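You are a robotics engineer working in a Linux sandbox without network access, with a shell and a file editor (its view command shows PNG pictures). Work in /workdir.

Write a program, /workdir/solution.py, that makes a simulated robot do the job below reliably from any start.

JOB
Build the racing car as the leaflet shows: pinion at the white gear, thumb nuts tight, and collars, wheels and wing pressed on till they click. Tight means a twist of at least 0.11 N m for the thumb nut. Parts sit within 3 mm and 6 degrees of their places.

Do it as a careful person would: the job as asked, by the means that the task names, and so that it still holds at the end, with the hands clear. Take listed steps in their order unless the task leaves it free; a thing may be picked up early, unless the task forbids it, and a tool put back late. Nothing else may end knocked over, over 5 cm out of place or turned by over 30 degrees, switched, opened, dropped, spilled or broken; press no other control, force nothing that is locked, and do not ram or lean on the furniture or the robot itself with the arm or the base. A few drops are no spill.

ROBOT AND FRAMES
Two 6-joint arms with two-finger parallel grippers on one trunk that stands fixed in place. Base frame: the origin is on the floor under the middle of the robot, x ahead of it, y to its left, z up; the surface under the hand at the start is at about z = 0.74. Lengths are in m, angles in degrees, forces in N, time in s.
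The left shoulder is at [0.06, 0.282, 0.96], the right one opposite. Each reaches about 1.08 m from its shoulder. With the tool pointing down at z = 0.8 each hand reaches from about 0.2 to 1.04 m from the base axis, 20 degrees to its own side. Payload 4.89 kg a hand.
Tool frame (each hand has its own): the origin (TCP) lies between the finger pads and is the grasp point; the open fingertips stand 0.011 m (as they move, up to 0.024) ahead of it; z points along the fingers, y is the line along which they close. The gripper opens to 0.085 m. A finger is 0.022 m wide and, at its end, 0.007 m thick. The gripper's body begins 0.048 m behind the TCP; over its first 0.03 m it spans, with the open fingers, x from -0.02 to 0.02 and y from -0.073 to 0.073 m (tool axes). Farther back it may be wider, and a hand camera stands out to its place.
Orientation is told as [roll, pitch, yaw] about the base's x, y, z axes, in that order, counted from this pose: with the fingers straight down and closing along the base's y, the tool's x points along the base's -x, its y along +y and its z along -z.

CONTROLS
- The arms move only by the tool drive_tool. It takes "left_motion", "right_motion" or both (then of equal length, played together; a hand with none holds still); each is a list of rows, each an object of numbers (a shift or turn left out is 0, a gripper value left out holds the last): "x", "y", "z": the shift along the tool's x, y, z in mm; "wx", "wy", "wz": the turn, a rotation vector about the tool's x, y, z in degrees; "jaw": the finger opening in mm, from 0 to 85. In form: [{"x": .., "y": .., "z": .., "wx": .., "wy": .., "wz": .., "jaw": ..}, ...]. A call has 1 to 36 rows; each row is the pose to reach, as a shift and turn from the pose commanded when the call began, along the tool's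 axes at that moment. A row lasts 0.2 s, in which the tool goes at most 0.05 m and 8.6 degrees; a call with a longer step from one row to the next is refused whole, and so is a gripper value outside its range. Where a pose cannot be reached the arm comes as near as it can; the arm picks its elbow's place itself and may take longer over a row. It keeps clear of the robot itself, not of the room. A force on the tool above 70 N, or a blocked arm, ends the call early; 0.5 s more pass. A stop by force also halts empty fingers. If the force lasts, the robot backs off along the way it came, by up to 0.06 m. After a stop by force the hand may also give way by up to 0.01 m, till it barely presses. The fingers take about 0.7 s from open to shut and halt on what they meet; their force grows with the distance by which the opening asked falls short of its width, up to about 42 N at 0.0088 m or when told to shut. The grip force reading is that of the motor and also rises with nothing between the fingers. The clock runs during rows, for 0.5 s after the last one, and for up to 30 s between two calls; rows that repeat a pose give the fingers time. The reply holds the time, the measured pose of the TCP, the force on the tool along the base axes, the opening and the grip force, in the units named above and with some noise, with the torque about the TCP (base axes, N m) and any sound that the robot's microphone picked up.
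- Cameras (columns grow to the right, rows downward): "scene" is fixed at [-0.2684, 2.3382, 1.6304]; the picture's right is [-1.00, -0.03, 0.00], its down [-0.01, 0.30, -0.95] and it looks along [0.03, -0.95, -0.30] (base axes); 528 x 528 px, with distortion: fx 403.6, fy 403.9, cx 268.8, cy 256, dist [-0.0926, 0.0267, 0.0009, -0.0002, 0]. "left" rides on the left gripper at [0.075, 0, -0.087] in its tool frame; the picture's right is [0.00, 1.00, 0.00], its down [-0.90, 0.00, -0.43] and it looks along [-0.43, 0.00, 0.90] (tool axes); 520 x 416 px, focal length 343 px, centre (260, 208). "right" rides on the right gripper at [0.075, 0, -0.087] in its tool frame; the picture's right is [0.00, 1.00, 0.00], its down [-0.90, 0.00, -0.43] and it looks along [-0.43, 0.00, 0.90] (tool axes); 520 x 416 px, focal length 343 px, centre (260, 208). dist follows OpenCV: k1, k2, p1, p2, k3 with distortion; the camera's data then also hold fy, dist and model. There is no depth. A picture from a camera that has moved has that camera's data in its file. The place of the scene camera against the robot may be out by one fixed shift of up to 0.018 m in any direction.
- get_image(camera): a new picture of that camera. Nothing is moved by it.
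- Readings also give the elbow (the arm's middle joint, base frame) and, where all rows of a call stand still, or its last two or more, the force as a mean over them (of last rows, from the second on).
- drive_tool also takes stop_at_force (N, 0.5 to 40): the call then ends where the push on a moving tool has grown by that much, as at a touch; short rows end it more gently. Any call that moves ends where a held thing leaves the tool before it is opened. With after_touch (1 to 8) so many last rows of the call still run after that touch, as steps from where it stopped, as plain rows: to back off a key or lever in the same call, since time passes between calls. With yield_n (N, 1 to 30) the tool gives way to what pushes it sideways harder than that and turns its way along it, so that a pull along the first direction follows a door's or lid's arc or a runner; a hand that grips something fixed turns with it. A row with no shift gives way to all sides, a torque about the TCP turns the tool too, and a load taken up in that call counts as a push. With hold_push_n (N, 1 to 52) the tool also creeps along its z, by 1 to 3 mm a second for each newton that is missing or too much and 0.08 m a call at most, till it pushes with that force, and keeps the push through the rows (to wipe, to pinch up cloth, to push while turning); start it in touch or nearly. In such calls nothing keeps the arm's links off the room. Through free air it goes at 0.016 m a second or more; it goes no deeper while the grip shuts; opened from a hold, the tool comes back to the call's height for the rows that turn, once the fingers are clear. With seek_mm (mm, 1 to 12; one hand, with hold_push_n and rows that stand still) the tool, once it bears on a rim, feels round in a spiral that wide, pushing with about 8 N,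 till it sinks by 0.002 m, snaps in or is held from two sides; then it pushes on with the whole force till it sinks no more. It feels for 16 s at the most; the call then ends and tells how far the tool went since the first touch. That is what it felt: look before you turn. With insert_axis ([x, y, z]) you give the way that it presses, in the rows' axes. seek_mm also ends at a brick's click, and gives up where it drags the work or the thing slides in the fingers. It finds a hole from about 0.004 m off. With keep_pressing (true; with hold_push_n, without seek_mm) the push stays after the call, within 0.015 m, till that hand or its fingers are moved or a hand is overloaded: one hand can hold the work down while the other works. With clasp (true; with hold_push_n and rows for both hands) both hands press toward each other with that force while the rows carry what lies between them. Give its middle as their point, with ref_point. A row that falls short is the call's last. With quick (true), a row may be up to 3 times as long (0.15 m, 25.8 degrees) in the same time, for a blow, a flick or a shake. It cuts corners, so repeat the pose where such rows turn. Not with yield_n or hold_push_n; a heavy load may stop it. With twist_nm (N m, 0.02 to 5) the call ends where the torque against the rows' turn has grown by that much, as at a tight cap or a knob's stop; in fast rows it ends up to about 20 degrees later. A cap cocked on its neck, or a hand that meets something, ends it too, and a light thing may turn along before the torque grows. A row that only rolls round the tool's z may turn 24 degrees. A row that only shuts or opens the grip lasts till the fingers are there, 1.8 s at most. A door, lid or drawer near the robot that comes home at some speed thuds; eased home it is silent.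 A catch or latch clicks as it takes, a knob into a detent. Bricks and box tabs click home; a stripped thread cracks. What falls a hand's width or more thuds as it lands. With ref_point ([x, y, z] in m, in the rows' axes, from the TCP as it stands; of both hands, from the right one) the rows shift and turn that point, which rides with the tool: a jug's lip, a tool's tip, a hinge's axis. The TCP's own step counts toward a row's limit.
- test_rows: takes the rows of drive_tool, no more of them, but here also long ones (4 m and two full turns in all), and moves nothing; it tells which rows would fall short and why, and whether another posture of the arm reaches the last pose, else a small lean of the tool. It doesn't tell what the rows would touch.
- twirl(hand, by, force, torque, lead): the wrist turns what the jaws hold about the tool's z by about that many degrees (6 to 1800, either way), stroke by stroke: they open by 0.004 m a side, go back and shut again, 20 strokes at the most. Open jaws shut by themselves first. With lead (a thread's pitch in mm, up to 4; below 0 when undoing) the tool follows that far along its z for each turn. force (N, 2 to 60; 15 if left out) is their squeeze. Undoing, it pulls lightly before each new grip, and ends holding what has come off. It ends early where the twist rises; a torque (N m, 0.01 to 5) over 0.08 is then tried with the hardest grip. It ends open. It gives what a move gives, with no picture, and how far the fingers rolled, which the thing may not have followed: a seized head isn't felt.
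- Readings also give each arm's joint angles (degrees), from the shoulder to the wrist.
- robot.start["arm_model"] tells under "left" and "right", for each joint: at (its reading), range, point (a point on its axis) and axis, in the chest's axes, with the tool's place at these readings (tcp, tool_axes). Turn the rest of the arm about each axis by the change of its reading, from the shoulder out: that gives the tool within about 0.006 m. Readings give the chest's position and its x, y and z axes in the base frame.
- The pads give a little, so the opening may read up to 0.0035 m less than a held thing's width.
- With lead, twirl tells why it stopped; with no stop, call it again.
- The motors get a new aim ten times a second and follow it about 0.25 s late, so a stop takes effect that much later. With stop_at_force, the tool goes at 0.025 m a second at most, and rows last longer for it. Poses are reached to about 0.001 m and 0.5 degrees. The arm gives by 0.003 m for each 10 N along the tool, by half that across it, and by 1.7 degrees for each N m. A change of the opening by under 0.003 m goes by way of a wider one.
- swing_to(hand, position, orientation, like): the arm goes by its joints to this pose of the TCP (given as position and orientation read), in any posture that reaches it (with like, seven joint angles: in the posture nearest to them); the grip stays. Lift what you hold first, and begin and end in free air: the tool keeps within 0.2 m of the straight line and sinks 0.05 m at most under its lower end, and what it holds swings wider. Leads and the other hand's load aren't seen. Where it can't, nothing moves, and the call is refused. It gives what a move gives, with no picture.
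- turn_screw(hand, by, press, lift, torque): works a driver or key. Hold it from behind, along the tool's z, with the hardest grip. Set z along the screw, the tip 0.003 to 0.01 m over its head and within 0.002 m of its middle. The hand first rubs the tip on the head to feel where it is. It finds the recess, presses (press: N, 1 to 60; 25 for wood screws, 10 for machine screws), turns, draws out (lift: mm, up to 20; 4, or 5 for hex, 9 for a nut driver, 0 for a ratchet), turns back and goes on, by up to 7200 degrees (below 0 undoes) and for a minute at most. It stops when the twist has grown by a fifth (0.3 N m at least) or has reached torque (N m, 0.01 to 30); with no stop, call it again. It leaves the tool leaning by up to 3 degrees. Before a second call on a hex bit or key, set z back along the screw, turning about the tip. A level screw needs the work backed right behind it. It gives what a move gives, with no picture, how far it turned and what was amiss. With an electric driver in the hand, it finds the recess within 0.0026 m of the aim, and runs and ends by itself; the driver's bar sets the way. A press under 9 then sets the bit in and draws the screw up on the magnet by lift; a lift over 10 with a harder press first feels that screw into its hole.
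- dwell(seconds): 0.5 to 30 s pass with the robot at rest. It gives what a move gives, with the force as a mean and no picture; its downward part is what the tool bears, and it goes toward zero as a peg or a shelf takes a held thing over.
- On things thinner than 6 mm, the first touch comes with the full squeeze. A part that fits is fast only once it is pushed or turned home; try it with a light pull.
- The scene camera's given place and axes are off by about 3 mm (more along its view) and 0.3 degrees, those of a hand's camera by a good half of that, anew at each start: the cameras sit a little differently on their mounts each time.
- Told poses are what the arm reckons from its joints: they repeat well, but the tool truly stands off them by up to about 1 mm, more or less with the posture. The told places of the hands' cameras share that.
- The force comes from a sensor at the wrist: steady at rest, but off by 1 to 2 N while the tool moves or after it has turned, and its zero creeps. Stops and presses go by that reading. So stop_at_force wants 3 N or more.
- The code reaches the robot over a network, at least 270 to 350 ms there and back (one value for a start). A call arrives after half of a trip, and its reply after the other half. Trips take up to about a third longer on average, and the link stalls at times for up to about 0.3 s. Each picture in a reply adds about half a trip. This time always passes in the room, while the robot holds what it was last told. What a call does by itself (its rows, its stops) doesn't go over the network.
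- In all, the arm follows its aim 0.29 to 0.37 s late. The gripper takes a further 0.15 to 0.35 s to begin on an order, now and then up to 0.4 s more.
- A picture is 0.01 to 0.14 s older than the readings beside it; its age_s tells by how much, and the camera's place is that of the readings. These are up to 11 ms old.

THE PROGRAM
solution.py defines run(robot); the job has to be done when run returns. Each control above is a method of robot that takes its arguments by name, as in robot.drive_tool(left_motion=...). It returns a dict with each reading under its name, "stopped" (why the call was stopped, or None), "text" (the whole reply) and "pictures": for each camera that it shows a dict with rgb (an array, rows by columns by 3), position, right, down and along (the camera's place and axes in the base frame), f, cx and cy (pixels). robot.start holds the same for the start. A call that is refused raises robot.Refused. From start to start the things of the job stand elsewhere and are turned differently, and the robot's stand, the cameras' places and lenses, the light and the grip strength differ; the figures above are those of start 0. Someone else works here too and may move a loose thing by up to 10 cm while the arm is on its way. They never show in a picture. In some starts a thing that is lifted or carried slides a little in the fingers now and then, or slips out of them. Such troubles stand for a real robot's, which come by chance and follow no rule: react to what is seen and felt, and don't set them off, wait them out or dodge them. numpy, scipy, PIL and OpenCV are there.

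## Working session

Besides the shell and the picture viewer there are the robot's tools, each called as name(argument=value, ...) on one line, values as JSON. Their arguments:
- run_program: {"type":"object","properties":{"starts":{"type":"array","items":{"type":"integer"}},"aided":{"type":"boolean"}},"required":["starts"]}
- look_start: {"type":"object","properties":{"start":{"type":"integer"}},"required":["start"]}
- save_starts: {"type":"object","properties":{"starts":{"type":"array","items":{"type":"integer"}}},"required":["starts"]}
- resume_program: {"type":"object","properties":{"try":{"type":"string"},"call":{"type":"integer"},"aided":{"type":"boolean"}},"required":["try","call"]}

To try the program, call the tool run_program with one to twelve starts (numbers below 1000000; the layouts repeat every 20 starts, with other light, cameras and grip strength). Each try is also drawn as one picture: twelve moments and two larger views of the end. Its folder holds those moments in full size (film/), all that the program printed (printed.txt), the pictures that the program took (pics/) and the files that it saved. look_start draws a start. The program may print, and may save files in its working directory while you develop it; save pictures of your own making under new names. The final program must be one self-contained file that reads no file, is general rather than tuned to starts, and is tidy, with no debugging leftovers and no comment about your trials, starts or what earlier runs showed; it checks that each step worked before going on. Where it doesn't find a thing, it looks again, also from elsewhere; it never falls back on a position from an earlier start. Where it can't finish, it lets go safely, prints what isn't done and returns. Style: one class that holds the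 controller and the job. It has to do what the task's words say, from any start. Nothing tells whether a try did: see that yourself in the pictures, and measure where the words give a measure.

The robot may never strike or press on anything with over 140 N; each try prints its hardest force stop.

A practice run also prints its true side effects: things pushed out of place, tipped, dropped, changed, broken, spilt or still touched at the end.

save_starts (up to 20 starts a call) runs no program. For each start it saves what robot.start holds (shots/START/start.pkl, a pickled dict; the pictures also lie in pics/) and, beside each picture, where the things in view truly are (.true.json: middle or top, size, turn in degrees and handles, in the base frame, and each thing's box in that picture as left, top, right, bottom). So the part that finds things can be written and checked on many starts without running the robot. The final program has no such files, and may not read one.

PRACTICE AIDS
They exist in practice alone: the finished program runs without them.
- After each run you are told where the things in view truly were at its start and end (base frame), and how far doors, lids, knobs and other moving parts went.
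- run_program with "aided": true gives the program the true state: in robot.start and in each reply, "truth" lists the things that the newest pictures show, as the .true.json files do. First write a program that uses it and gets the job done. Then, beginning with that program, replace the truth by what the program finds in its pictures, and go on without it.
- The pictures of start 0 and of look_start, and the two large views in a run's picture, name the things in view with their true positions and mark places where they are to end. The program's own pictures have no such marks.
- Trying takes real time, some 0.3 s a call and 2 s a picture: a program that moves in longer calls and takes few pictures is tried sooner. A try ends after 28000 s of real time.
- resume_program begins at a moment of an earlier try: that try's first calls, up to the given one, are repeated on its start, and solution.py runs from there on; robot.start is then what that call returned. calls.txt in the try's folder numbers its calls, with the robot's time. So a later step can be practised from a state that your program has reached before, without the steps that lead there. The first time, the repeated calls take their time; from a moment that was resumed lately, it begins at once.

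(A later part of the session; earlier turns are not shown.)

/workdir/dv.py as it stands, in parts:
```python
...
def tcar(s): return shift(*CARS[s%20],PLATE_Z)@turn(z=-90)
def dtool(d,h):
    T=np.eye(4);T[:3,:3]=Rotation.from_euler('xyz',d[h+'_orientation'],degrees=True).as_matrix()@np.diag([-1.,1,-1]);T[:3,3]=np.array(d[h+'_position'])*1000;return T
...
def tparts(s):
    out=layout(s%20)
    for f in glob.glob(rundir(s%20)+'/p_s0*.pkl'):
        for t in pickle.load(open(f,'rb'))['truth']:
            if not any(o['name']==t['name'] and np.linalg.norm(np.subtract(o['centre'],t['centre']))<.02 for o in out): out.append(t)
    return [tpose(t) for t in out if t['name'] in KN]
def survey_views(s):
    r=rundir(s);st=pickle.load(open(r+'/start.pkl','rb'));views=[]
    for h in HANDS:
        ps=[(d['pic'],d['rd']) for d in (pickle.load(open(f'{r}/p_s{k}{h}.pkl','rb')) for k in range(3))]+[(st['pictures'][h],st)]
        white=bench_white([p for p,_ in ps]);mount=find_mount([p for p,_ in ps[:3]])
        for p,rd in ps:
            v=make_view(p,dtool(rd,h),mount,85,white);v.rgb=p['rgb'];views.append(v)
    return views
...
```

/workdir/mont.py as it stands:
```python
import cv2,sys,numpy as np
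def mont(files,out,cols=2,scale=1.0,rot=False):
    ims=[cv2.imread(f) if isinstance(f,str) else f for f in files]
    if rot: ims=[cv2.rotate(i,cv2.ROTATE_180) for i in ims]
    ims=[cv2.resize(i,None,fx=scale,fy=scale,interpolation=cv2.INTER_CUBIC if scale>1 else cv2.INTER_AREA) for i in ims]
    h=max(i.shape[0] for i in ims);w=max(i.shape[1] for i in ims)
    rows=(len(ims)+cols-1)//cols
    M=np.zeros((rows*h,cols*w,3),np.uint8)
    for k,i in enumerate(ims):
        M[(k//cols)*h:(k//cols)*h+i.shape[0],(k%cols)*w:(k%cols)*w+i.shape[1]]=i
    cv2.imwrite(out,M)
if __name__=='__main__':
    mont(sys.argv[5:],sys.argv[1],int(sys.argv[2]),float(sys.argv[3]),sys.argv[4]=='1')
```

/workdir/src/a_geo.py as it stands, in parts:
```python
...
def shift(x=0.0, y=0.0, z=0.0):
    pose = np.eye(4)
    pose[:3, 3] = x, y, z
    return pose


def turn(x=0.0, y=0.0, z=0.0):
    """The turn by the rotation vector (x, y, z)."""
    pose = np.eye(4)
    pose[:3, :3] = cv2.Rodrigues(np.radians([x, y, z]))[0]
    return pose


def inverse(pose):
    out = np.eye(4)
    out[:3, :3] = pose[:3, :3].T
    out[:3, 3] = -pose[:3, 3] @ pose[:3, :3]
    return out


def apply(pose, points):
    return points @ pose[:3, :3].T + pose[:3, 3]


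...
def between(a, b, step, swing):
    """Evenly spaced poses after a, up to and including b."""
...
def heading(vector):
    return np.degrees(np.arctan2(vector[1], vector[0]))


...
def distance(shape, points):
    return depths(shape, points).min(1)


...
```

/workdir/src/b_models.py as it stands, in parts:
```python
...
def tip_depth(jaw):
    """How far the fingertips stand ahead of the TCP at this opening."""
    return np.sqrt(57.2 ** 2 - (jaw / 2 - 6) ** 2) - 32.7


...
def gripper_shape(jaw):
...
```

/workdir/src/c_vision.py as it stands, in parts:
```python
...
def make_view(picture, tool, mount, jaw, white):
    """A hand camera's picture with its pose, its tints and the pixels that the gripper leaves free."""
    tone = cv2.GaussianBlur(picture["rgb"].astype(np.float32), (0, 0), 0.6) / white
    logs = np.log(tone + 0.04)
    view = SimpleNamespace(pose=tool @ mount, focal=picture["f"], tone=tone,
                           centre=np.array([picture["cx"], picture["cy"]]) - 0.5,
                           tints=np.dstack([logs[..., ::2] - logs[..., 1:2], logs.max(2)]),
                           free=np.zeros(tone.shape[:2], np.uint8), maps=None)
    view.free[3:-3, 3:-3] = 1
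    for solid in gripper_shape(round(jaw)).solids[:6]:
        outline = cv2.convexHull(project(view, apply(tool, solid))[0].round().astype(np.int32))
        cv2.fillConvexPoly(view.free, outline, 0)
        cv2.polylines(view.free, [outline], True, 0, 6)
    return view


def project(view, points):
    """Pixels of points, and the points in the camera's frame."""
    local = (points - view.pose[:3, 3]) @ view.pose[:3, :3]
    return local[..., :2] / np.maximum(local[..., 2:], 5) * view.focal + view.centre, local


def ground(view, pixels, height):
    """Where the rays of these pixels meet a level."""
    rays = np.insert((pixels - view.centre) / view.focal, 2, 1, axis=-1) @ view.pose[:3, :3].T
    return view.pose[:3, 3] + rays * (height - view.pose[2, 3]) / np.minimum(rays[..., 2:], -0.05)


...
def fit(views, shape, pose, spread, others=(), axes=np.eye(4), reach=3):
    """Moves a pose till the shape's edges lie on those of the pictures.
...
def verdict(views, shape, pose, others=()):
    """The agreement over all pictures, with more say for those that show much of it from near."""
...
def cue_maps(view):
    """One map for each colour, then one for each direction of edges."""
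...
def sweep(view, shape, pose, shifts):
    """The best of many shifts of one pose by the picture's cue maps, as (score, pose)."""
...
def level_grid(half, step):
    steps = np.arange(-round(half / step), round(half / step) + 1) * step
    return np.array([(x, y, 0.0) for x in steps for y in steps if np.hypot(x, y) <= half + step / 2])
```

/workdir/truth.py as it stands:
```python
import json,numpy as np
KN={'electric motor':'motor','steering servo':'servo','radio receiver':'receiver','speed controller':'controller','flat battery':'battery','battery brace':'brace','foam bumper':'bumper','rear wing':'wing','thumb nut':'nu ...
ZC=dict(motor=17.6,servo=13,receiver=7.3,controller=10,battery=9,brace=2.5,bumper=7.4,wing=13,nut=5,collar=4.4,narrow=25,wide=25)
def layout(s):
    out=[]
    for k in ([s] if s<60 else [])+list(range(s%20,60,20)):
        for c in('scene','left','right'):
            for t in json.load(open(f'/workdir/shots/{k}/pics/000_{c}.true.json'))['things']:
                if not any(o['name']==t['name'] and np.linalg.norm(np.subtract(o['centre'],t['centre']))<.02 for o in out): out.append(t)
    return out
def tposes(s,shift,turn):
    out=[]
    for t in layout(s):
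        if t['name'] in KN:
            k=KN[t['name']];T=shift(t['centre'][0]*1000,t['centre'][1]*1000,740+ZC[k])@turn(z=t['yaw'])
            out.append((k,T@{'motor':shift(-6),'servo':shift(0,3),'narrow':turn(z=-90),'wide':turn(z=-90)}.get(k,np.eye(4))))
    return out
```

View /workdir/v/a.png

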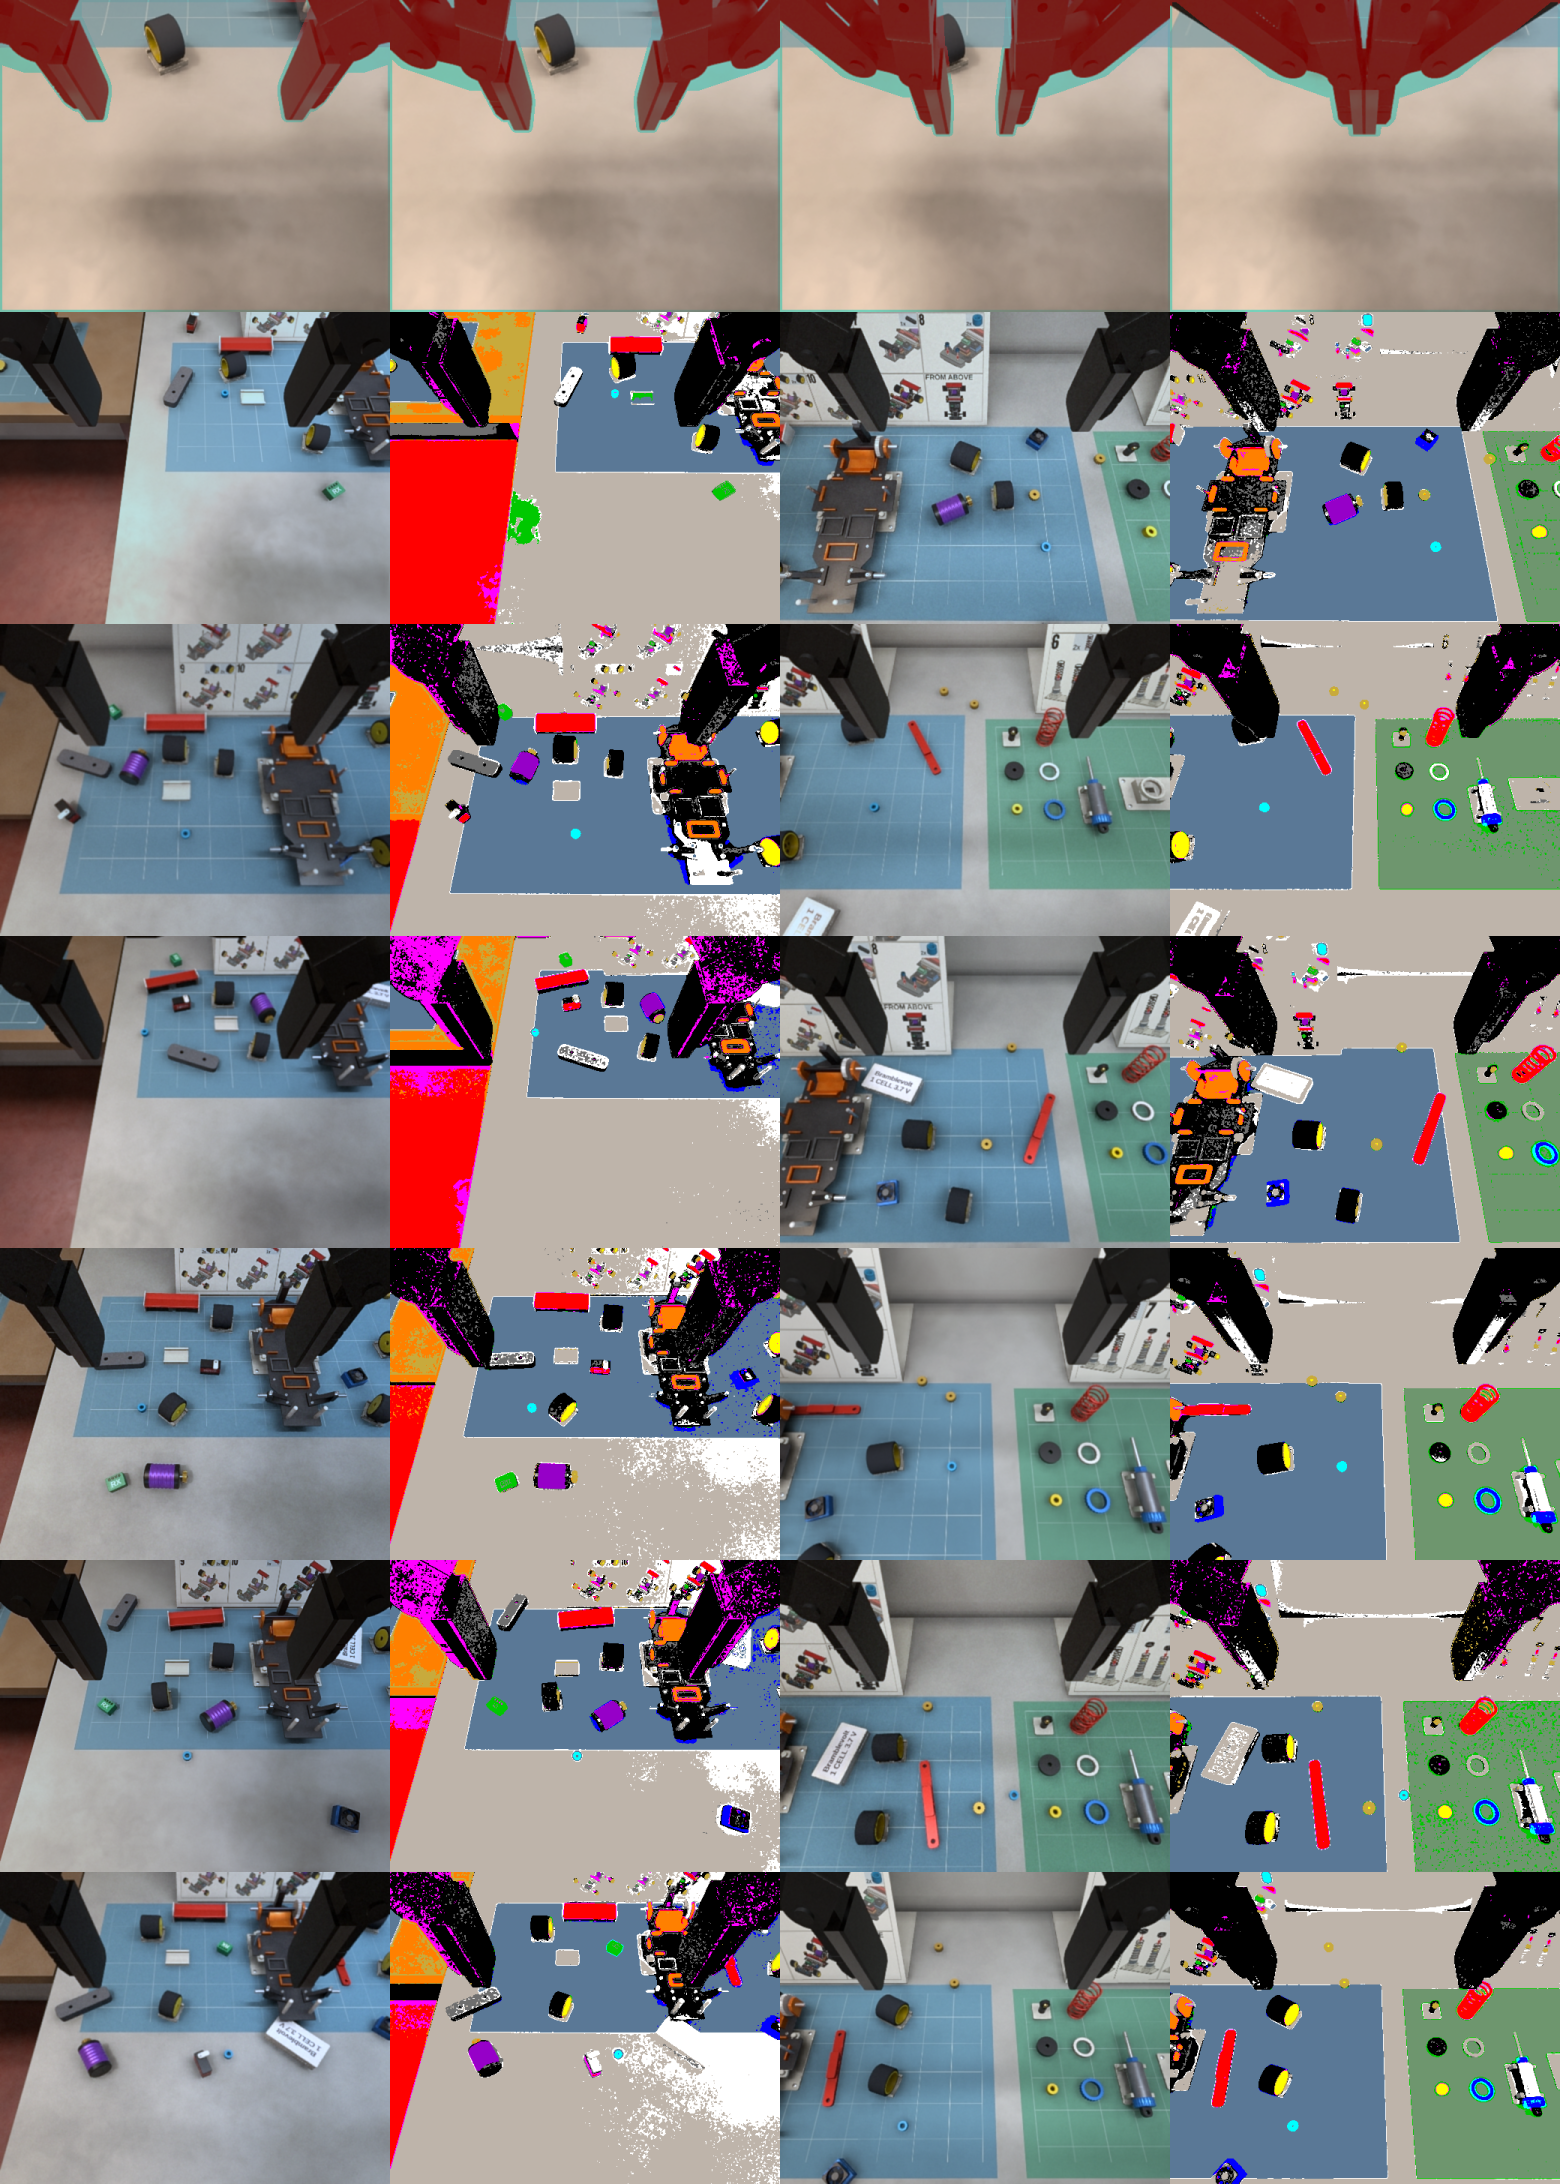

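```bash
cd /workdir && python3 - <<'E'
v=open('src/c_vision.py').read()
v=v.replace("    logs = np.log(tone + 0.04)\n","    logs = np.log(np.where(picture[\"rgb\"] > 243, tone.max(2, keepdims=True), tone) + 0.04)\n")
v+='''def blobs(view, colour, height, others):
    """Patches of a colour that no known thing explains, as (place on that level, area)."""
    maps = cue_maps(view)
    if colour == WHITE:
        print_marks = cv2.morphologyEx(view.tints[..., 2], cv2.MORPH_BLACKHAT, np.ones((7, 7)))
        paper = cv2.medianBlur(np.maximum(maps[WHITE], maps[BENCH]), 11) > 150
        patches = cv2.GaussianBlur(np.float32((print_marks > 0.1) & paper), (0, 0), 4) > 0.17
    else:
        patches = (maps[colour] > 90) & (maps[colour] > maps[BENCH:ANY].max(0))
    patches = cv2.morphologyEx(patches * view.free, cv2.MORPH_CLOSE, np.ones((3, 3)))
    for shape, pose in others:
        for solid in shape.solids:
            pixels = np.clip(project(view, apply(pose, solid))[0], -20000, 20000)
            outline = cv2.convexHull(pixels.round().astype(np.int32))
            cv2.fillConvexPoly(patches, outline, 0)
            cv2.polylines(patches, [outline], True, 0, 3)
    patches = cv2.morphologyEx(patches, cv2.MORPH_OPEN, np.ones((5, 5) if colour <= WHITE else (2, 2)))
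    _, _, stats, middles = cv2.connectedComponentsWithStats(patches)
    places = ground(view, middles[1:], height)
    return zip(places, stats[1:, cv2.CC_STAT_AREA] * (project(view, places)[1][:, 2] / view.focal) ** 2)


def on_bench(place):
    return 230 < place[0] < 1070 and -800 < place[1] < 600


def find_car(views):
    """The best pose of the chassis and its score; the search starts from the orange motor cradle."""
    best, tried = (0.0, None), []
    seeds = [(area, place, view) for view in views for place, area in blobs(view, ORANGE, PLATE_Z + 6, ())
             if 700 < area < 4500 and on_bench(place)]
    for _, place, view in sorted(seeds, key=lambda seed: abs(seed[0] - 1900)):
        if sum(np.linalg.norm(place - other) < 40 for other in tried) >= 2:
            continue
        tried.append(place)
        rough = [sweep(view, CHASSIS, shift(*place) @ turn(z=yaw) @ shift(0, -80, -6), level_grid(20, 4))
                 for yaw in range(0, 360, 5)]
        pose = max(rough, key=first)[1]
        pose = max((sweep(view, CHASSIS, pose @ turn(z=yaw), level_grid(4.5, 1.5)) for yaw in range(-2, 3)), key=first)[1]
        for reach in (5, 3):
            pose = fit(views, CHASSIS, pose, (5, 5, 0.3, 0, 0, 2), reach=reach)
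        best = max(best, (verdict(views, CHASSIS, pose), pose), key=first)
    return best


def first(pair):
    return pair[0]


def find_parts(views, kind, rests, others, wanted=on_bench):
    """Poses, best first and with their scores, in which parts of a kind may be lying on the bench."""
    found, shape = [], kind.shape
    height = np.mean([rest[2, 3] for rest, _ in rests])
    seeds = [(place, view) for view in views for colour in kind.keys
             for place, area in blobs(view, colour, height, others)
             if kind.area[0] < area < kind.area[1] and wanted(place)]
    for place, view in sorted(seeds, key=lambda seed: np.linalg.norm(seed[0] - seed[1].pose[:3, 3])):
        if any(score > 1.5 * kind.least and np.linalg.norm(place - pose[:3, 3]) < 0.4 * shape.radius + 5
               for score, pose in found):
            continue
        step = max(2.2 * np.linalg.norm(place - view.pose[:3, 3]) / view.focal, 0.04 * shape.radius)
        swing = min(np.degrees(1.6 * step / shape.radius), 15)
        grid = level_grid(0.15 * shape.radius + 7, step)
        rough = [sweep(view, shape, shift(*place[:2]) @ turn(z=yaw) @ rest, grid) + (period,)
                 for rest, period in rests for yaw in np.arange(0, period or 1, swing)]
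        for _ in range(3):
            if not rough:
                break
            score, start, period = max(rough, key=first)
            rough = [other for other in rough if other[0] > 0.7 * score and gap(other[1], start)[1] > 25]
            pose = fit(views, shape, start, (4, 4, 0, 0, 0, 8 if period else 0), others, reach=4)
            found.append((verdict(views, shape, pose, others), pose))
    distinct = []
    for score, pose in sorted(found, key=first, reverse=True):
        if not any(overlap(shape, pose, shape, other) for _, other in distinct):
            distinct.append((score, pose))
    return distinct


def overlap(shape, pose, other_shape, other_pose):
    return (gap(pose, other_pose)[0] < shape.radius + other_shape.radius
            and np.mean(distance(other_shape, apply(inverse(other_pose) @ pose, 0.9 * shape.skin)) < 0) > 0.03)


'''
open('src/c_vision.py','w').write(v)
E
cat > t4.py <<'E'
from dv import *
NS=SimpleNamespace
K=dict(motor=([PURPLE],(300,2500),17.6,360,1),wing=([RED],(1200,5500),13,360,1),brace=([RED],(700,3500),2.5,180,1),receiver=([GREEN],(80,1100),7.3,360,1),
 controller=([BLUE],(80,1600),10,180,1),collar=([CYAN],(30,400),4.4,0,2),nut=([BRASS],(60,500),5,0,2),wide=([BLACK],(600,3200),25,180,2),narrow=([BLACK],(500,2500),25,180,2),servo=([RED,GREY],(40,1300),13,360,1),bumper=([GREY],(1000,4500),7.4,180,1),battery=([WHITE],(500,6000),9,180,1))
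for s in map(int,sys.argv[1:]):
    t0=time.time();vs=survey_views(s);sc,car=find_car(vs);tp=tparts(s)
    out=f'{s} car {sc:.2f} {gap(car,tcar(s))[0]:.1f} {time.time()-t0:.0f}s |'
    oth=[(CHASSIS,car),(STAND,car),(LEAFLET,car)]
    for k,(keys,area,z,per,n) in K.items():
        kind=NS(shape=SHAPES[k],keys=keys,area=area,least=.25)
        f=find_parts(vs,kind,[(shift(z=740+z),per)],oth)
        out+=' '+k[:4]
        for i,(sc,T) in enumerate(f[:n+1]):
            d,a=min(gap(T,P) for kk,P in tp if kk==k);a=abs((a+per/2)%per-per/2) if per else 0
            good=d<4 and a<5
            out+=f' {sc*100:.0f}'+('' if good else f'!!({d:.0f},{a:.0f})') if i<n else f'/{sc*100:.0f}'
        if len(f)<n: out+=' MISSING'
        oth+=[(SHAPES[k],T) for _,T in f[:n]]
    print(out,f'{time.time()-t0:.0f}s',flush=True)
E
python3 t4.py $(seq 0 9) > /tmp/a.txt & python3 t4.py $(seq 10 19) > /tmp/b.txt; wait; cat /tmp/a.txt /tmp/b.txt
```

```text
0 car 0.40 1.7 4s | moto 55 wing 52/16 brac 70/18 rece 39/23 cont 41/9 coll 71 68/14 nut 72 61/15 wide 73 69/33 narr 77 72/15 serv 54/14 bump 64/15 batt 60/38 14s
1 car 0.45 0.9 5s | moto 46 wing 56/13 brac 64/22 rece 35/18 cont 46/8 coll 72 69/14 nut 71 65/11 wide 73 68/33 narr 68 62/13 serv 51/12 bump 63/12 batt 78/30 13s
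2 car 0.33 0.7 4s | moto 40 wing 51/13 brac 70/14 rece 39/19 cont 39/10 coll 73 73/11 nut 71 69/14 wide 75 55/34 narr 69 41/17 serv 20!!(18,152)/18 bump 57/23 batt 67/35 18s
3 car 0.45 0.4 4s | moto 55 wing 57/19 brac 77/19 rece 51/21 cont 31/10 coll 66 65/13 nut 69 64/16 wide 74 67/36 narr 78 70/17 serv 25/13 bump 84/21 batt 64/43 14s
4 car 0.47 0.9 4s | moto 49 wing 43/17 brac 71/20 rece 34/29 cont 45/7 coll 72 54/16 nut 72 64/12 wide 72 43/35 narr 79 56/14 serv 31/11 bump 71/4 batt 57/35 13s
5 car 0.40 1.0 4s | moto 57 wing 61/14 brac 61/17 rece 43/18 cont 38/10 coll 73 51/13 nut 67 57/13 wide 73 66/31 narr 69 58/14 serv 50/12 bump 65/15 batt 75/44 14s
6 car 0.37 1.7 4s | moto 44 wing 55/12 brac 64/17 rece 41/31 cont 41/8 coll 62 61/15 nut 65 64/20 wide 58 54/34 narr 62 60/10 serv 35/12 bump 69 batt 37!!(700,69)/33 18s
7 car 0.37 0.9 4s | moto 50 wing 57/14 brac 70/16 rece 35!!(1,178)/19 cont 47/9 coll 56 48/13 nut 69 57/14 wide 67 63/33 narr 68 67/15 serv 30/17 bump 52/14 batt 50/40 16s
8 car 0.43 1.9 4s | moto 60 wing 57/16 brac 68/20 rece 48/23 cont 47/10 coll 72 69/14 nut 68 59/13 wide 65 60/36 narr 69 68/13 serv 49/14 bump 53 batt 69/36 14s
9 car 0.44 0.6 4s | moto 55 wing 48/19 brac 46!!(12,0)/18 rece 49/28 cont 38/11 coll 51 51/22 nut 80 75/13 wide 74 67/35 narr 68 64/12 serv 48/12 bump 66/11 batt 42!!(13,0)/33 12s
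10 car 0.39 1.2 4s | moto 61 wing 55/13 brac 62/20 rece 43!!(1,179)/18 cont 27/9 coll 73 35/13 nut 67 62/14 wide 72 60/32 narr 71 62/11 serv 28/9 bump 66/18 batt 60/27 12s
11 car 0.45 0.4 4s | moto 41 wing 40/15 brac 52!!(12,0)/22 rece 40/30 cont 40/8 coll 62 50/14 nut 68 57/10 wide 67 62/34 narr 76 56/14 serv 44/11 bump 58/10 batt 60/32 16s
12 car 0.41 1.1 4s | moto 53 wing 60/18 brac 71/19 rece 50/22 cont 44/9 coll 66 64/15 nut 64 64/14 wide 76 62/34 narr 75 66/14 serv 54/15 bump 78/15 batt 64/43 16s
13 car 0.44 0.7 3s | moto 62 wing 61/11 brac 55/12 rece 49/19 cont 45/11 coll 73 69/11 nut 66 62/10 wide 75 75/33 narr 68 65/13 serv 34/12 bump 69/14 batt 50/38 14s
14 car 0.42 1.2 3s | moto 43 wing 58/14 brac 72/23 rece 39/19 cont 47/9 coll 56 48/15 nut 74 72/10 wide 71 61/34 narr 76 52/13 serv 42/15 bump 54/11 batt 73/37 15s
15 car 0.41 0.6 4s | moto 56 wing 57/14 brac 73/15 rece 40/24 cont 41/9 coll 62 48/12 nut 64 61/16 wide 63 61/34 narr 72 71/16 serv 41/15 bump 52/16 batt 57/41 18s
16 car 0.33 0.4 4s | moto 39 wing 49/17 brac 70/25 rece 34/22 cont 31/13 coll 69 63 nut 62 55/9 wide 66 48/32 narr 65 64/11 serv 34/14 bump 55/10 batt 29!!(644,36)/27 15s
17 car 0.39 0.8 4s | moto 57 wing 53/17 brac 72/13 rece 45/21 cont 43/9 coll 76 61/13 nut 79 67/14 wide 75 74/40 narr 80 73/15 serv 40/13 bump 74/21 batt 62/19 17s
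18 car 0.46 1.3 7s | moto 50 wing 51/17 brac 67/24 rece 49/28 cont 43/10 coll 79 39/15 nut 73 72/13 wide 75 69/35 narr 77 69/16 serv 39/14 bump 58/24 batt 71/37 19s
19 car 0.43 0.6 4s | moto 57 wing 58/13 brac 64/17 rece 40/24 cont 41/7 coll 75 39/14 nut 69 62/13 wide 70 64/34 narr 68 68/13 serv 29/16 bump 72/23 batt 61/28 15s
```

```bash
cd /workdir && cat > src/d_plan.py <<'E'
# ---------------------------------------------------------------- the leaflet's steps

DOWN = turn(y=180)


def pinch(width, beyond, headings=(0, 180), centre=(0, 0, 0), rolls=(0,), cost=0.0):
    """Ways to grip across one width of a part, as (cost, width, tool pose in the part's frame).

    The fingers close along the part's y, turned by a heading about its z and by a roll about its x.
    They lean about that line, and their tips reach beyond the centre by one of the given lengths.
    """
    return [(cost + 0.12 * abs(lean) + 0.06 * abs(roll - rolls[0]) + 1.0 * rank, width,
             shift(*centre) @ turn(x=roll) @ turn(z=yaw) @ DOWN @ turn(y=lean) @ shift(z=depth - tip_depth(width)))
            for yaw in headings for roll in rolls for rank, depth in enumerate(beyond)
            for lean in (*range(-180, 180, 15), -8, 8, -22, 22)]


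def make_kind(name, keys, area, least, height, period, grips, round_about=None):
    """A kind of part: how to find it lying on the bench, its symmetries, and how to grip it."""
    symmetries = [np.eye(4)]
    if round_about is not None:
        symmetries = [turn(*(round_about * angle)) for angle in range(0, 360, 15)]
    elif period == 180:
        symmetries.append(turn(z=180))
    costs, widths, poses = map(np.array, zip(*grips))
    return SimpleNamespace(name=name, shape=SHAPES[name], keys=keys, area=area, least=least,
                           upright=(shift(z=TABLE_Z + height), period), round_about=round_about,
                           symmetries=np.array(symmetries), grip_costs=costs, grip_widths=widths, grips=poses)


ALL_ROUND = range(0, 360, 30)
WHEEL_GRIPS = pinch(44, (8,), rolls=(0, -15, 15, -30, 30))
KINDS = {kind.name: kind for kind in (
    make_kind("motor", [PURPLE], (300, 2500), 0.22, 17.6, 360, pinch(35, (3.5,), rolls=(7,))),
    make_kind("wing", [RED], (1200, 5500), 0.27, 13, 360, pinch(31, (6,), centre=(0, -0.7, 6), rolls=(0, 14))),
    make_kind("brace", [RED], (700, 3500), 0.33, 2.5, 180, pinch(16, (1.2, -0.4, -1.8, -3.2))),
    make_kind("receiver", [GREEN], (80, 1100), 0.27, 7.3, 360,
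              pinch(20, (2, 0, -2)) + pinch(26, (2, 0, -2), (90, 270), cost=0.5)),
    make_kind("controller", [BLUE], (80, 1600), 0.2, 10, 180,
              pinch(28, (4.5, 2, 0)) + pinch(32, (4.5, 2, 0), (90, 270), cost=0.2)),
    make_kind("collar", [CYAN], (30, 400), 0.28, 4.4, 0, pinch(14, (2.6, 1, -0.4, -1.6), ALL_ROUND), EZ),
    make_kind("nut", [BRASS], (60, 500), 0.33, 5, 0, pinch(16, (2.6, 1, -0.4, -1.6), ALL_ROUND), EZ),
    make_kind("wide", [BLACK], (600, 3200), 0.38, 25, 180, WHEEL_GRIPS, EX),
    make_kind("narrow", [BLACK], (500, 2500), 0.38, 25, 180, WHEEL_GRIPS, EX),
    make_kind("servo", [RED, GREY], (40, 1300), 0.2, 13, 360, pinch(35, (3, 0), (90, 270))),
    make_kind("bumper", [GREY], (1000, 4500), 0.33, 7.4, 180, pinch(28, (4, 2, 0))),
    make_kind("battery", [WHITE], (500, 6000), 0.4, 9, 180, pinch(47, (2, 0), centre=(-33, 0, 0))),
)}


def make_step(name, seat, entry, fastening=None, way=-EZ):
    """A part's seat in the car's frame, the way it goes on, and how far from the seat it first engages."""
    facing = turn(z=180) if way[0] > 0 else np.eye(4)
    return SimpleNamespace(kind=KINDS[name], seat=shift(*seat) @ facing, entry=entry, fastening=fastening, way=way)


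STEPS = [
    make_step("motor", (0, 80, 19.6), 10),
    make_step("controller", (20.8, -24, 10), 3.5),
    make_step("receiver", (-20.8, -24, 7.3), 3.5),
    make_step("servo", (0, -60, 13), 6.3),
    make_step("battery", (0, 26, 9), 5.2),
    make_step("brace", (0, 26, 20.5), 15),
    *[make_step("nut", (55 * side, 26, 28), 10, "screw") for side in (1, -1)],
    make_step("bumper", (0, -122, 7.4), 38),
    *[make_step("collar", (22 * side, -122, 19.4), 23, "click") for side in (1, -1)],
    *[make_step("narrow", (69.5 * side, -91, 15), 14, "click", -side * EX) for side in (1, -1)],
    *[make_step("wide", (65 * side, 105, 15), 14, "click", -side * EX) for side in (1, -1)],
    make_step("wing", (0, 128.2, 55), 10, "click"),
]


# ---------------------------------------------------------------- reach and clearance

SIDES = {"left": 1, "right": -1}
LONGEST_STRETCH = 803


def posture(hand, tools):
    """For tool poses: the arm's bearing, its stretch from shoulder to forearm's end, and the wrist's roll."""
    wrist = tools[..., :3, 3] - 242 * tools[..., :3, 2] - (60, 420 * SIDES[hand], 960)
    offset = np.arcsin(np.minimum(134 / np.hypot(wrist[..., 0], wrist[..., 1]), 1))
    bearing = np.arctan2(wrist[..., 1], wrist[..., 0]) + SIDES[hand] * offset
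    ahead = np.stack([np.cos(bearing), np.sin(bearing), 0 * bearing], -1)
    link = np.cross(tools[..., :3, 2], np.cross(EZ, ahead))
    link /= np.linalg.norm(link, axis=-1, keepdims=True) + 1e-9
    end = wrist - 100 * link
    roll = np.arctan2(-np.sum(tools[..., :3, 1] * link, -1), -np.sum(tools[..., :3, 0] * link, -1))
    return np.degrees(bearing), np.hypot(np.sum(end * ahead, -1), end[..., 2]), np.degrees(roll)


def slant(tools):
    return np.degrees(np.arccos(np.clip(-tools[..., 2, 2], -1, 1)))


def effort(hand, tools, steepest):
    """How awkward tool poses are for an arm; infinite where they are out of its reach."""
    _, stretch, roll = posture(hand, tools)
    able = ((stretch > 170) & (stretch < LONGEST_STRETCH) & (np.abs(roll) < 168)
            & (slant(tools) < steepest) & (SIDES[hand] * tools[..., 1, 3] > -230))
    return np.where(able, stretch / 200 + np.maximum(stretch - 760, 0) / 25 + np.maximum(260 - stretch, 0) / 40
                    + (roll / 130) ** 2 + 0.05 * slant(tools), np.inf)


def within_reach(hand, tool):
    """The tool pose, drawn in towards the shoulder as far as needed."""
    for _ in range(3):
        bearing, stretch, _ = posture(hand, tool)
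        tool = shift(*turn(z=bearing)[:3, 0] * min(0, LONGEST_STRETCH + 2 - stretch)) @ tool
    return tool


def glide(hand, waypoints, step):
    """Poses through the waypoints, for which the wrist never rolls through the end of its range."""
    knots = []
    for tool in waypoints:
        lean = np.cross(-EZ, tool[:3, 2])
        lean *= slant(tool) / (np.linalg.norm(lean) + 1e-9)
        bearing, _, roll = posture(hand, tool)
        yaw = heading((turn(*-lean) @ tool @ DOWN)[:3, 0])
        knots.append(np.r_[tool[:3, 3], lean[:2], yaw + 360 * round((bearing + roll - yaw) / 360)])
    path = []
    for a, b in zip(knots, knots[1:]):
        count = int(np.ceil(max(np.linalg.norm((b - a)[:3]) / step, np.linalg.norm((b - a)[3:]) / 7) - 0.01))
        path += [shift(*at[:3]) @ turn(*at[3:5]) @ turn(z=at[5]) @ DOWN for at in np.linspace(a, b, count + 1)[1:]]
    return [pose for a, b in zip([waypoints[0]] + path, path) for pose in between(a, b, step, 7.8)]


def clearance(shape, pose, others):
    """The least distance from a shape to other (shape, pose) pairs, up to 30."""
    least, back = 30.0, inverse(pose)
    for other, other_pose in others:
        if gap(pose, other_pose)[0] < min(shape.radius, 170) + other.radius + 30:
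            points = apply(back @ other_pose, other.points)
            points = points[np.all((points > shape.corners.min(0) - least) & (points < shape.corners.max(0) + least), 1)]
            if len(points):
                least = min(least, distance(shape, points).min())
    return least


def lowest(shape, pose):
    return apply(pose, shape.corners)[:, 2].min()


def finger_room(tool, jaws, others):
    """The gripper's clearance at each of these openings, also a little way back; negative if it is in the bench."""
    shapes = [gripper_shape(round(jaw)) for jaw in jaws]
    if lowest(shapes[0], tool) < TABLE_Z + 1:
        return -1.0
    return min(min(clearance(shape, tool, others) for shape in shapes),
               clearance(shapes[-1], tool @ shift(z=-20), others))


def plan_grip(kind, pose, goal, others, steepest=62, hands=HANDS):
    """The easiest way to take a part where it lies and set it at the goal, or None."""
    options = []
    picks = pose @ kind.symmetries[:, None] @ kind.grips
    places = goal @ kind.grips
    for hand in hands:
        costs = effort(hand, picks, 62) + effort(hand, places, steepest) + kind.grip_costs
        options += [(costs[index], hand, *index) for index in zip(*np.nonzero(np.isfinite(costs)))]
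    best, rooms = None, {}

    def room(tool, jaws):
        key = (jaws, *tool[:3].round(2).ravel())
        if key not in rooms:
            rooms[key] = finger_room(tool, jaws, others)
        return rooms[key]

    for cost, hand, symmetry, grip in sorted(options):
        if best and cost >= best.cost:
            break
        width, tool = kind.grip_widths[grip], picks[symmetry, grip]
        if room(places[grip], (width, width + 5)) < 0.3:
            continue
        for spare, penalty in ((14, 0), (6, 1.5)):
            free = room(tool, (width, width + spare))
            total = cost + penalty + 0.6 * max(0, 5 - free)
            if free > 0.8 and (not best or total < best.cost):
                best = SimpleNamespace(cost=total, hand=hand, tool=tool, width=width, opening=width + spare,
                                       in_hand=inverse(kind.grips[grip]))
    return best


def way_out(loads, others):
    """The shortest level shift after which (shape, pose) loads can rise clear of what overhangs them."""
    def free(offset):
        return min(clearance(shape, shift(*offset) @ pose, others) for shape, pose in loads)

    at_start = min(free((0, 0, 3)), 2.5)
    for length in range(0, 100, 12):
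        for angle in range(0, 360 if length else 1, 30):
            offset = turn(z=angle)[:3, 0] * length
            if (all(free(offset + rise * EZ) > 2.5 for rise in range(10, 75, 8))
                    and all(free(offset * share + 3 * EZ) >= at_start - 0.3 for share in (0.3, 0.6, 1))):
                return offset
    return np.zeros(3)


E
cat > t5.py <<'E'
from dv import *
st=pickle.load(open('shots/0/start.pkl','rb'))
for n in ('c_top','c_sideL0','c_sideR1','c_back','nut2','motor2','wing2'):
    d=pickle.load(open(f'runs/003_start0/p_{n}.pkl','rb'));h=d['hand'];q=d['rd'][h+'_joint angles']
    print(h,np.array(posture(h,dtool(d['rd'],h))),q[0],np.sqrt(425**2+392**2+2*425*392*np.cos(np.radians(q[3]))).round(),q[6],d['rd'][h+'_orientation'])
for s in map(int,sys.argv[1:]):
    t0=time.time();car=tcar(s);parts=[SimpleNamespace(kind=KINDS[k],pose=T,fitted=False) for k,T in tparts(s)];out=f'{s}:'
    for step in STEPS:
        goal=car@step.seat;p=min((p for p in parts if p.kind is step.kind and not p.fitted),key=lambda p:gap(p.pose,goal)[0])
        oth=[(CHASSIS,car),(STAND,car),(LEAFLET,car)]+[(q.kind.shape,q.pose) for q in parts if q is not p]
        g=plan_grip(p.kind,p.pose,goal,oth,2 if step.fastening=='screw' else 62)
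        out+=' '+p.kind.name[:4]
        if g:
            pl=goal@inverse(g.in_hand);wo=way_out([(p.kind.shape,p.pose),(gripper_shape(g.width),g.tool)],oth)
            out+=f' {g.hand[0]}{g.cost:.0f}'+(f'[{slant(g.tool):.0f},{slant(pl):.0f}]' if max(slant(g.tool),slant(pl))>7.5 else '')+(f'out{wo[:2].round()}' if wo.any() else '')
        else: out+=' NONE'
        p.pose=goal;p.fitted=True
    print(out,f'{time.time()-t0:.0f}s',flush=True)
E
python3 t5.py $(seq 0 19)
```

```text
right [ 18.14 774.87 -17.86] 18.2 775.0 17.8 [0.0, 10.3, 0.0]
right [  25.93  624.9  -116.3 ] 25.9 625.0 116.3 [-0.1, -10.2, -90.0]
right [  1.58 574.57  87.93] 1.6 575.0 -88.0 [0.0, -40.1, 90.0]
right [ 22.66 604.99 137.64] 22.7 605.0 -137.7 [0.1, 0.0, 160.3]
right [ -5.   496.31  62.79] -5.0 496.0 -62.8 [-0.2, -25.1, 60.1]
left [ 10.43 564.58 -90.21] -10.4 564.0 -90.2 [-0.1, -30.2, -79.7]
left [  1.66 687.2  -80.15] -1.7 687.0 -80.1 [-0.4, -30.1, -79.6]
0: moto l8 cont r6 rece l8 serv l7 batt r8 brac r7 nut r6 nut r7 bump l7 coll l6 coll r5 narr r6 narr l6 wide r8 wide l8 wing l10[14,14] 1s
1: moto r7 cont r6 rece l7 serv l7 batt r5 brac r5 nut r6 nut r6 bump l6 coll r5 coll l6 narr r6 narr r6 wide r7 wide l7 wing l10[14,14] 1s
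2: moto l8 cont r5 rece l7 serv l5 batt r7out[12.  0.] brac r6 nut r6 nut r6 bump l5 coll l4 coll r4 narr r5 narr l5 wide r7 wide l7 wing l9[14,14] 1s
3: moto l7 cont r4 rece l9 serv l5 batt r6 brac r5 nut r6 nut r6 bump l5 coll r4 coll l5 narr r6 narr l5 wide r7 wide l7 wing l8 1s
4: moto r9 cont r6 rece r8 serv r6 batt r7 brac r8 nut r7 nut NONE bump l6 coll l6 coll r6 narr r7 narr l6 wide r8 wide l10[0,15] wing l15[20,20] 1s
5: moto l7 cont r7 rece NONE serv l6 batt r6 brac r7 nut r7 nut r7 bump l5 coll r5 coll l5 narr r7 narr l6 wide r8[15,0] wide l8 wing l10 1s
6: moto l7 cont NONE rece l8 serv l6 batt l6 brac r8 nut NONE nut r10 bump l6 coll l5 coll l6 narr l6 narr l7 wide l9[15,0] wide l8 wing l10[14,14] 3s
7: moto l8 cont r7 rece l7 serv l7 batt r7 brac r7 nut r8 nut r7 bump l12 coll l5 coll r5 narr r6 narr l6 wide r8 wide l8 wing l10[14,14] 1s
8: moto l8 cont NONE rece l8 serv l8 batt r6 brac r7 nut r7 nut r7 bump l6 coll r5 coll l5 narr r6 narr l6 wide r8 wide l8 wing l10[14,14] 1s
9: moto r7 cont r5 rece l7 serv r6 batt r5 brac r5 nut r5 nut r6 bump l6 coll r4 coll l5 narr r5 narr l6 wide r6 wide l7 wing l7 1s
10: moto l7 cont r5 rece l6 serv l5 batt r7 brac r6 nut r5 nut r6 bump l6 coll l4 coll r4 narr r5 narr l6 wide r6 wide l7 wing l7 1s
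11: moto r8 cont r6 rece l8 serv l6 batt r7out[ -0. -12.] brac r6 nut r6 nut r7 bump l6 coll r4 coll l5 narr r5 narr l6 wide r7 wide l7 wing l9 1s
12: moto l8 cont r6 rece l8 serv l8 batt r7 brac r7 nut r7 nut r7 bump l5 coll l5 coll r6 narr r6 narr l6 wide r8 wide l8 wing l10 1s
13: moto l6 cont r6 rece l6 serv l5 batt r5 brac l7out[ 21. -12.] nut r7 nut r7 bump l5 coll l4 coll r5 narr r5 narr l5 wide r7 wide l7 wing l8 1s
14: moto l7 cont r6 rece l8 serv l7 batt r6 brac r6 nut r6 nut r7 bump l5 coll r4 coll l5 narr r5 narr l5 wide r7 wide l7 wing l7 1s
15: moto l6 cont l6 rece l8 serv l10 batt l6 brac r8 nut r7 nut r7 bump NONE coll r6 coll l4 narr r7 narr l6 wide r9 wide l8 wing l8 2s
16: moto l8 cont r5 rece l7 serv l7 batt r6out[-24.  42.] brac r5 nut r6 nut r6 bump r5 coll r5 coll r4 narr r5 narr l6 wide r6 wide r7 wing l10[14,14] 1s
17: moto l6 cont l5 rece l6 serv l6 batt l6 brac r6 nut r6 nut r6 bump l6 coll l4 coll r5 narr r6 narr l5 wide r7 wide l7 wing l7 1s
18: moto l7 cont r6 rece l8 serv l7 batt r6 brac r6 nut NONE nut r7 bump l6 coll r5 coll l4 narr r6 narr l6 wide r7 wide l8[15,0] wing l8 1s
19: moto l6 cont r6 rece l7 serv l5 batt l6out[-12.  21.] brac r8 nut r7 nut NONE bump l5 coll l4 coll r5 narr r6 narr l6 wide r7 wide l7 wing l8 1s
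```

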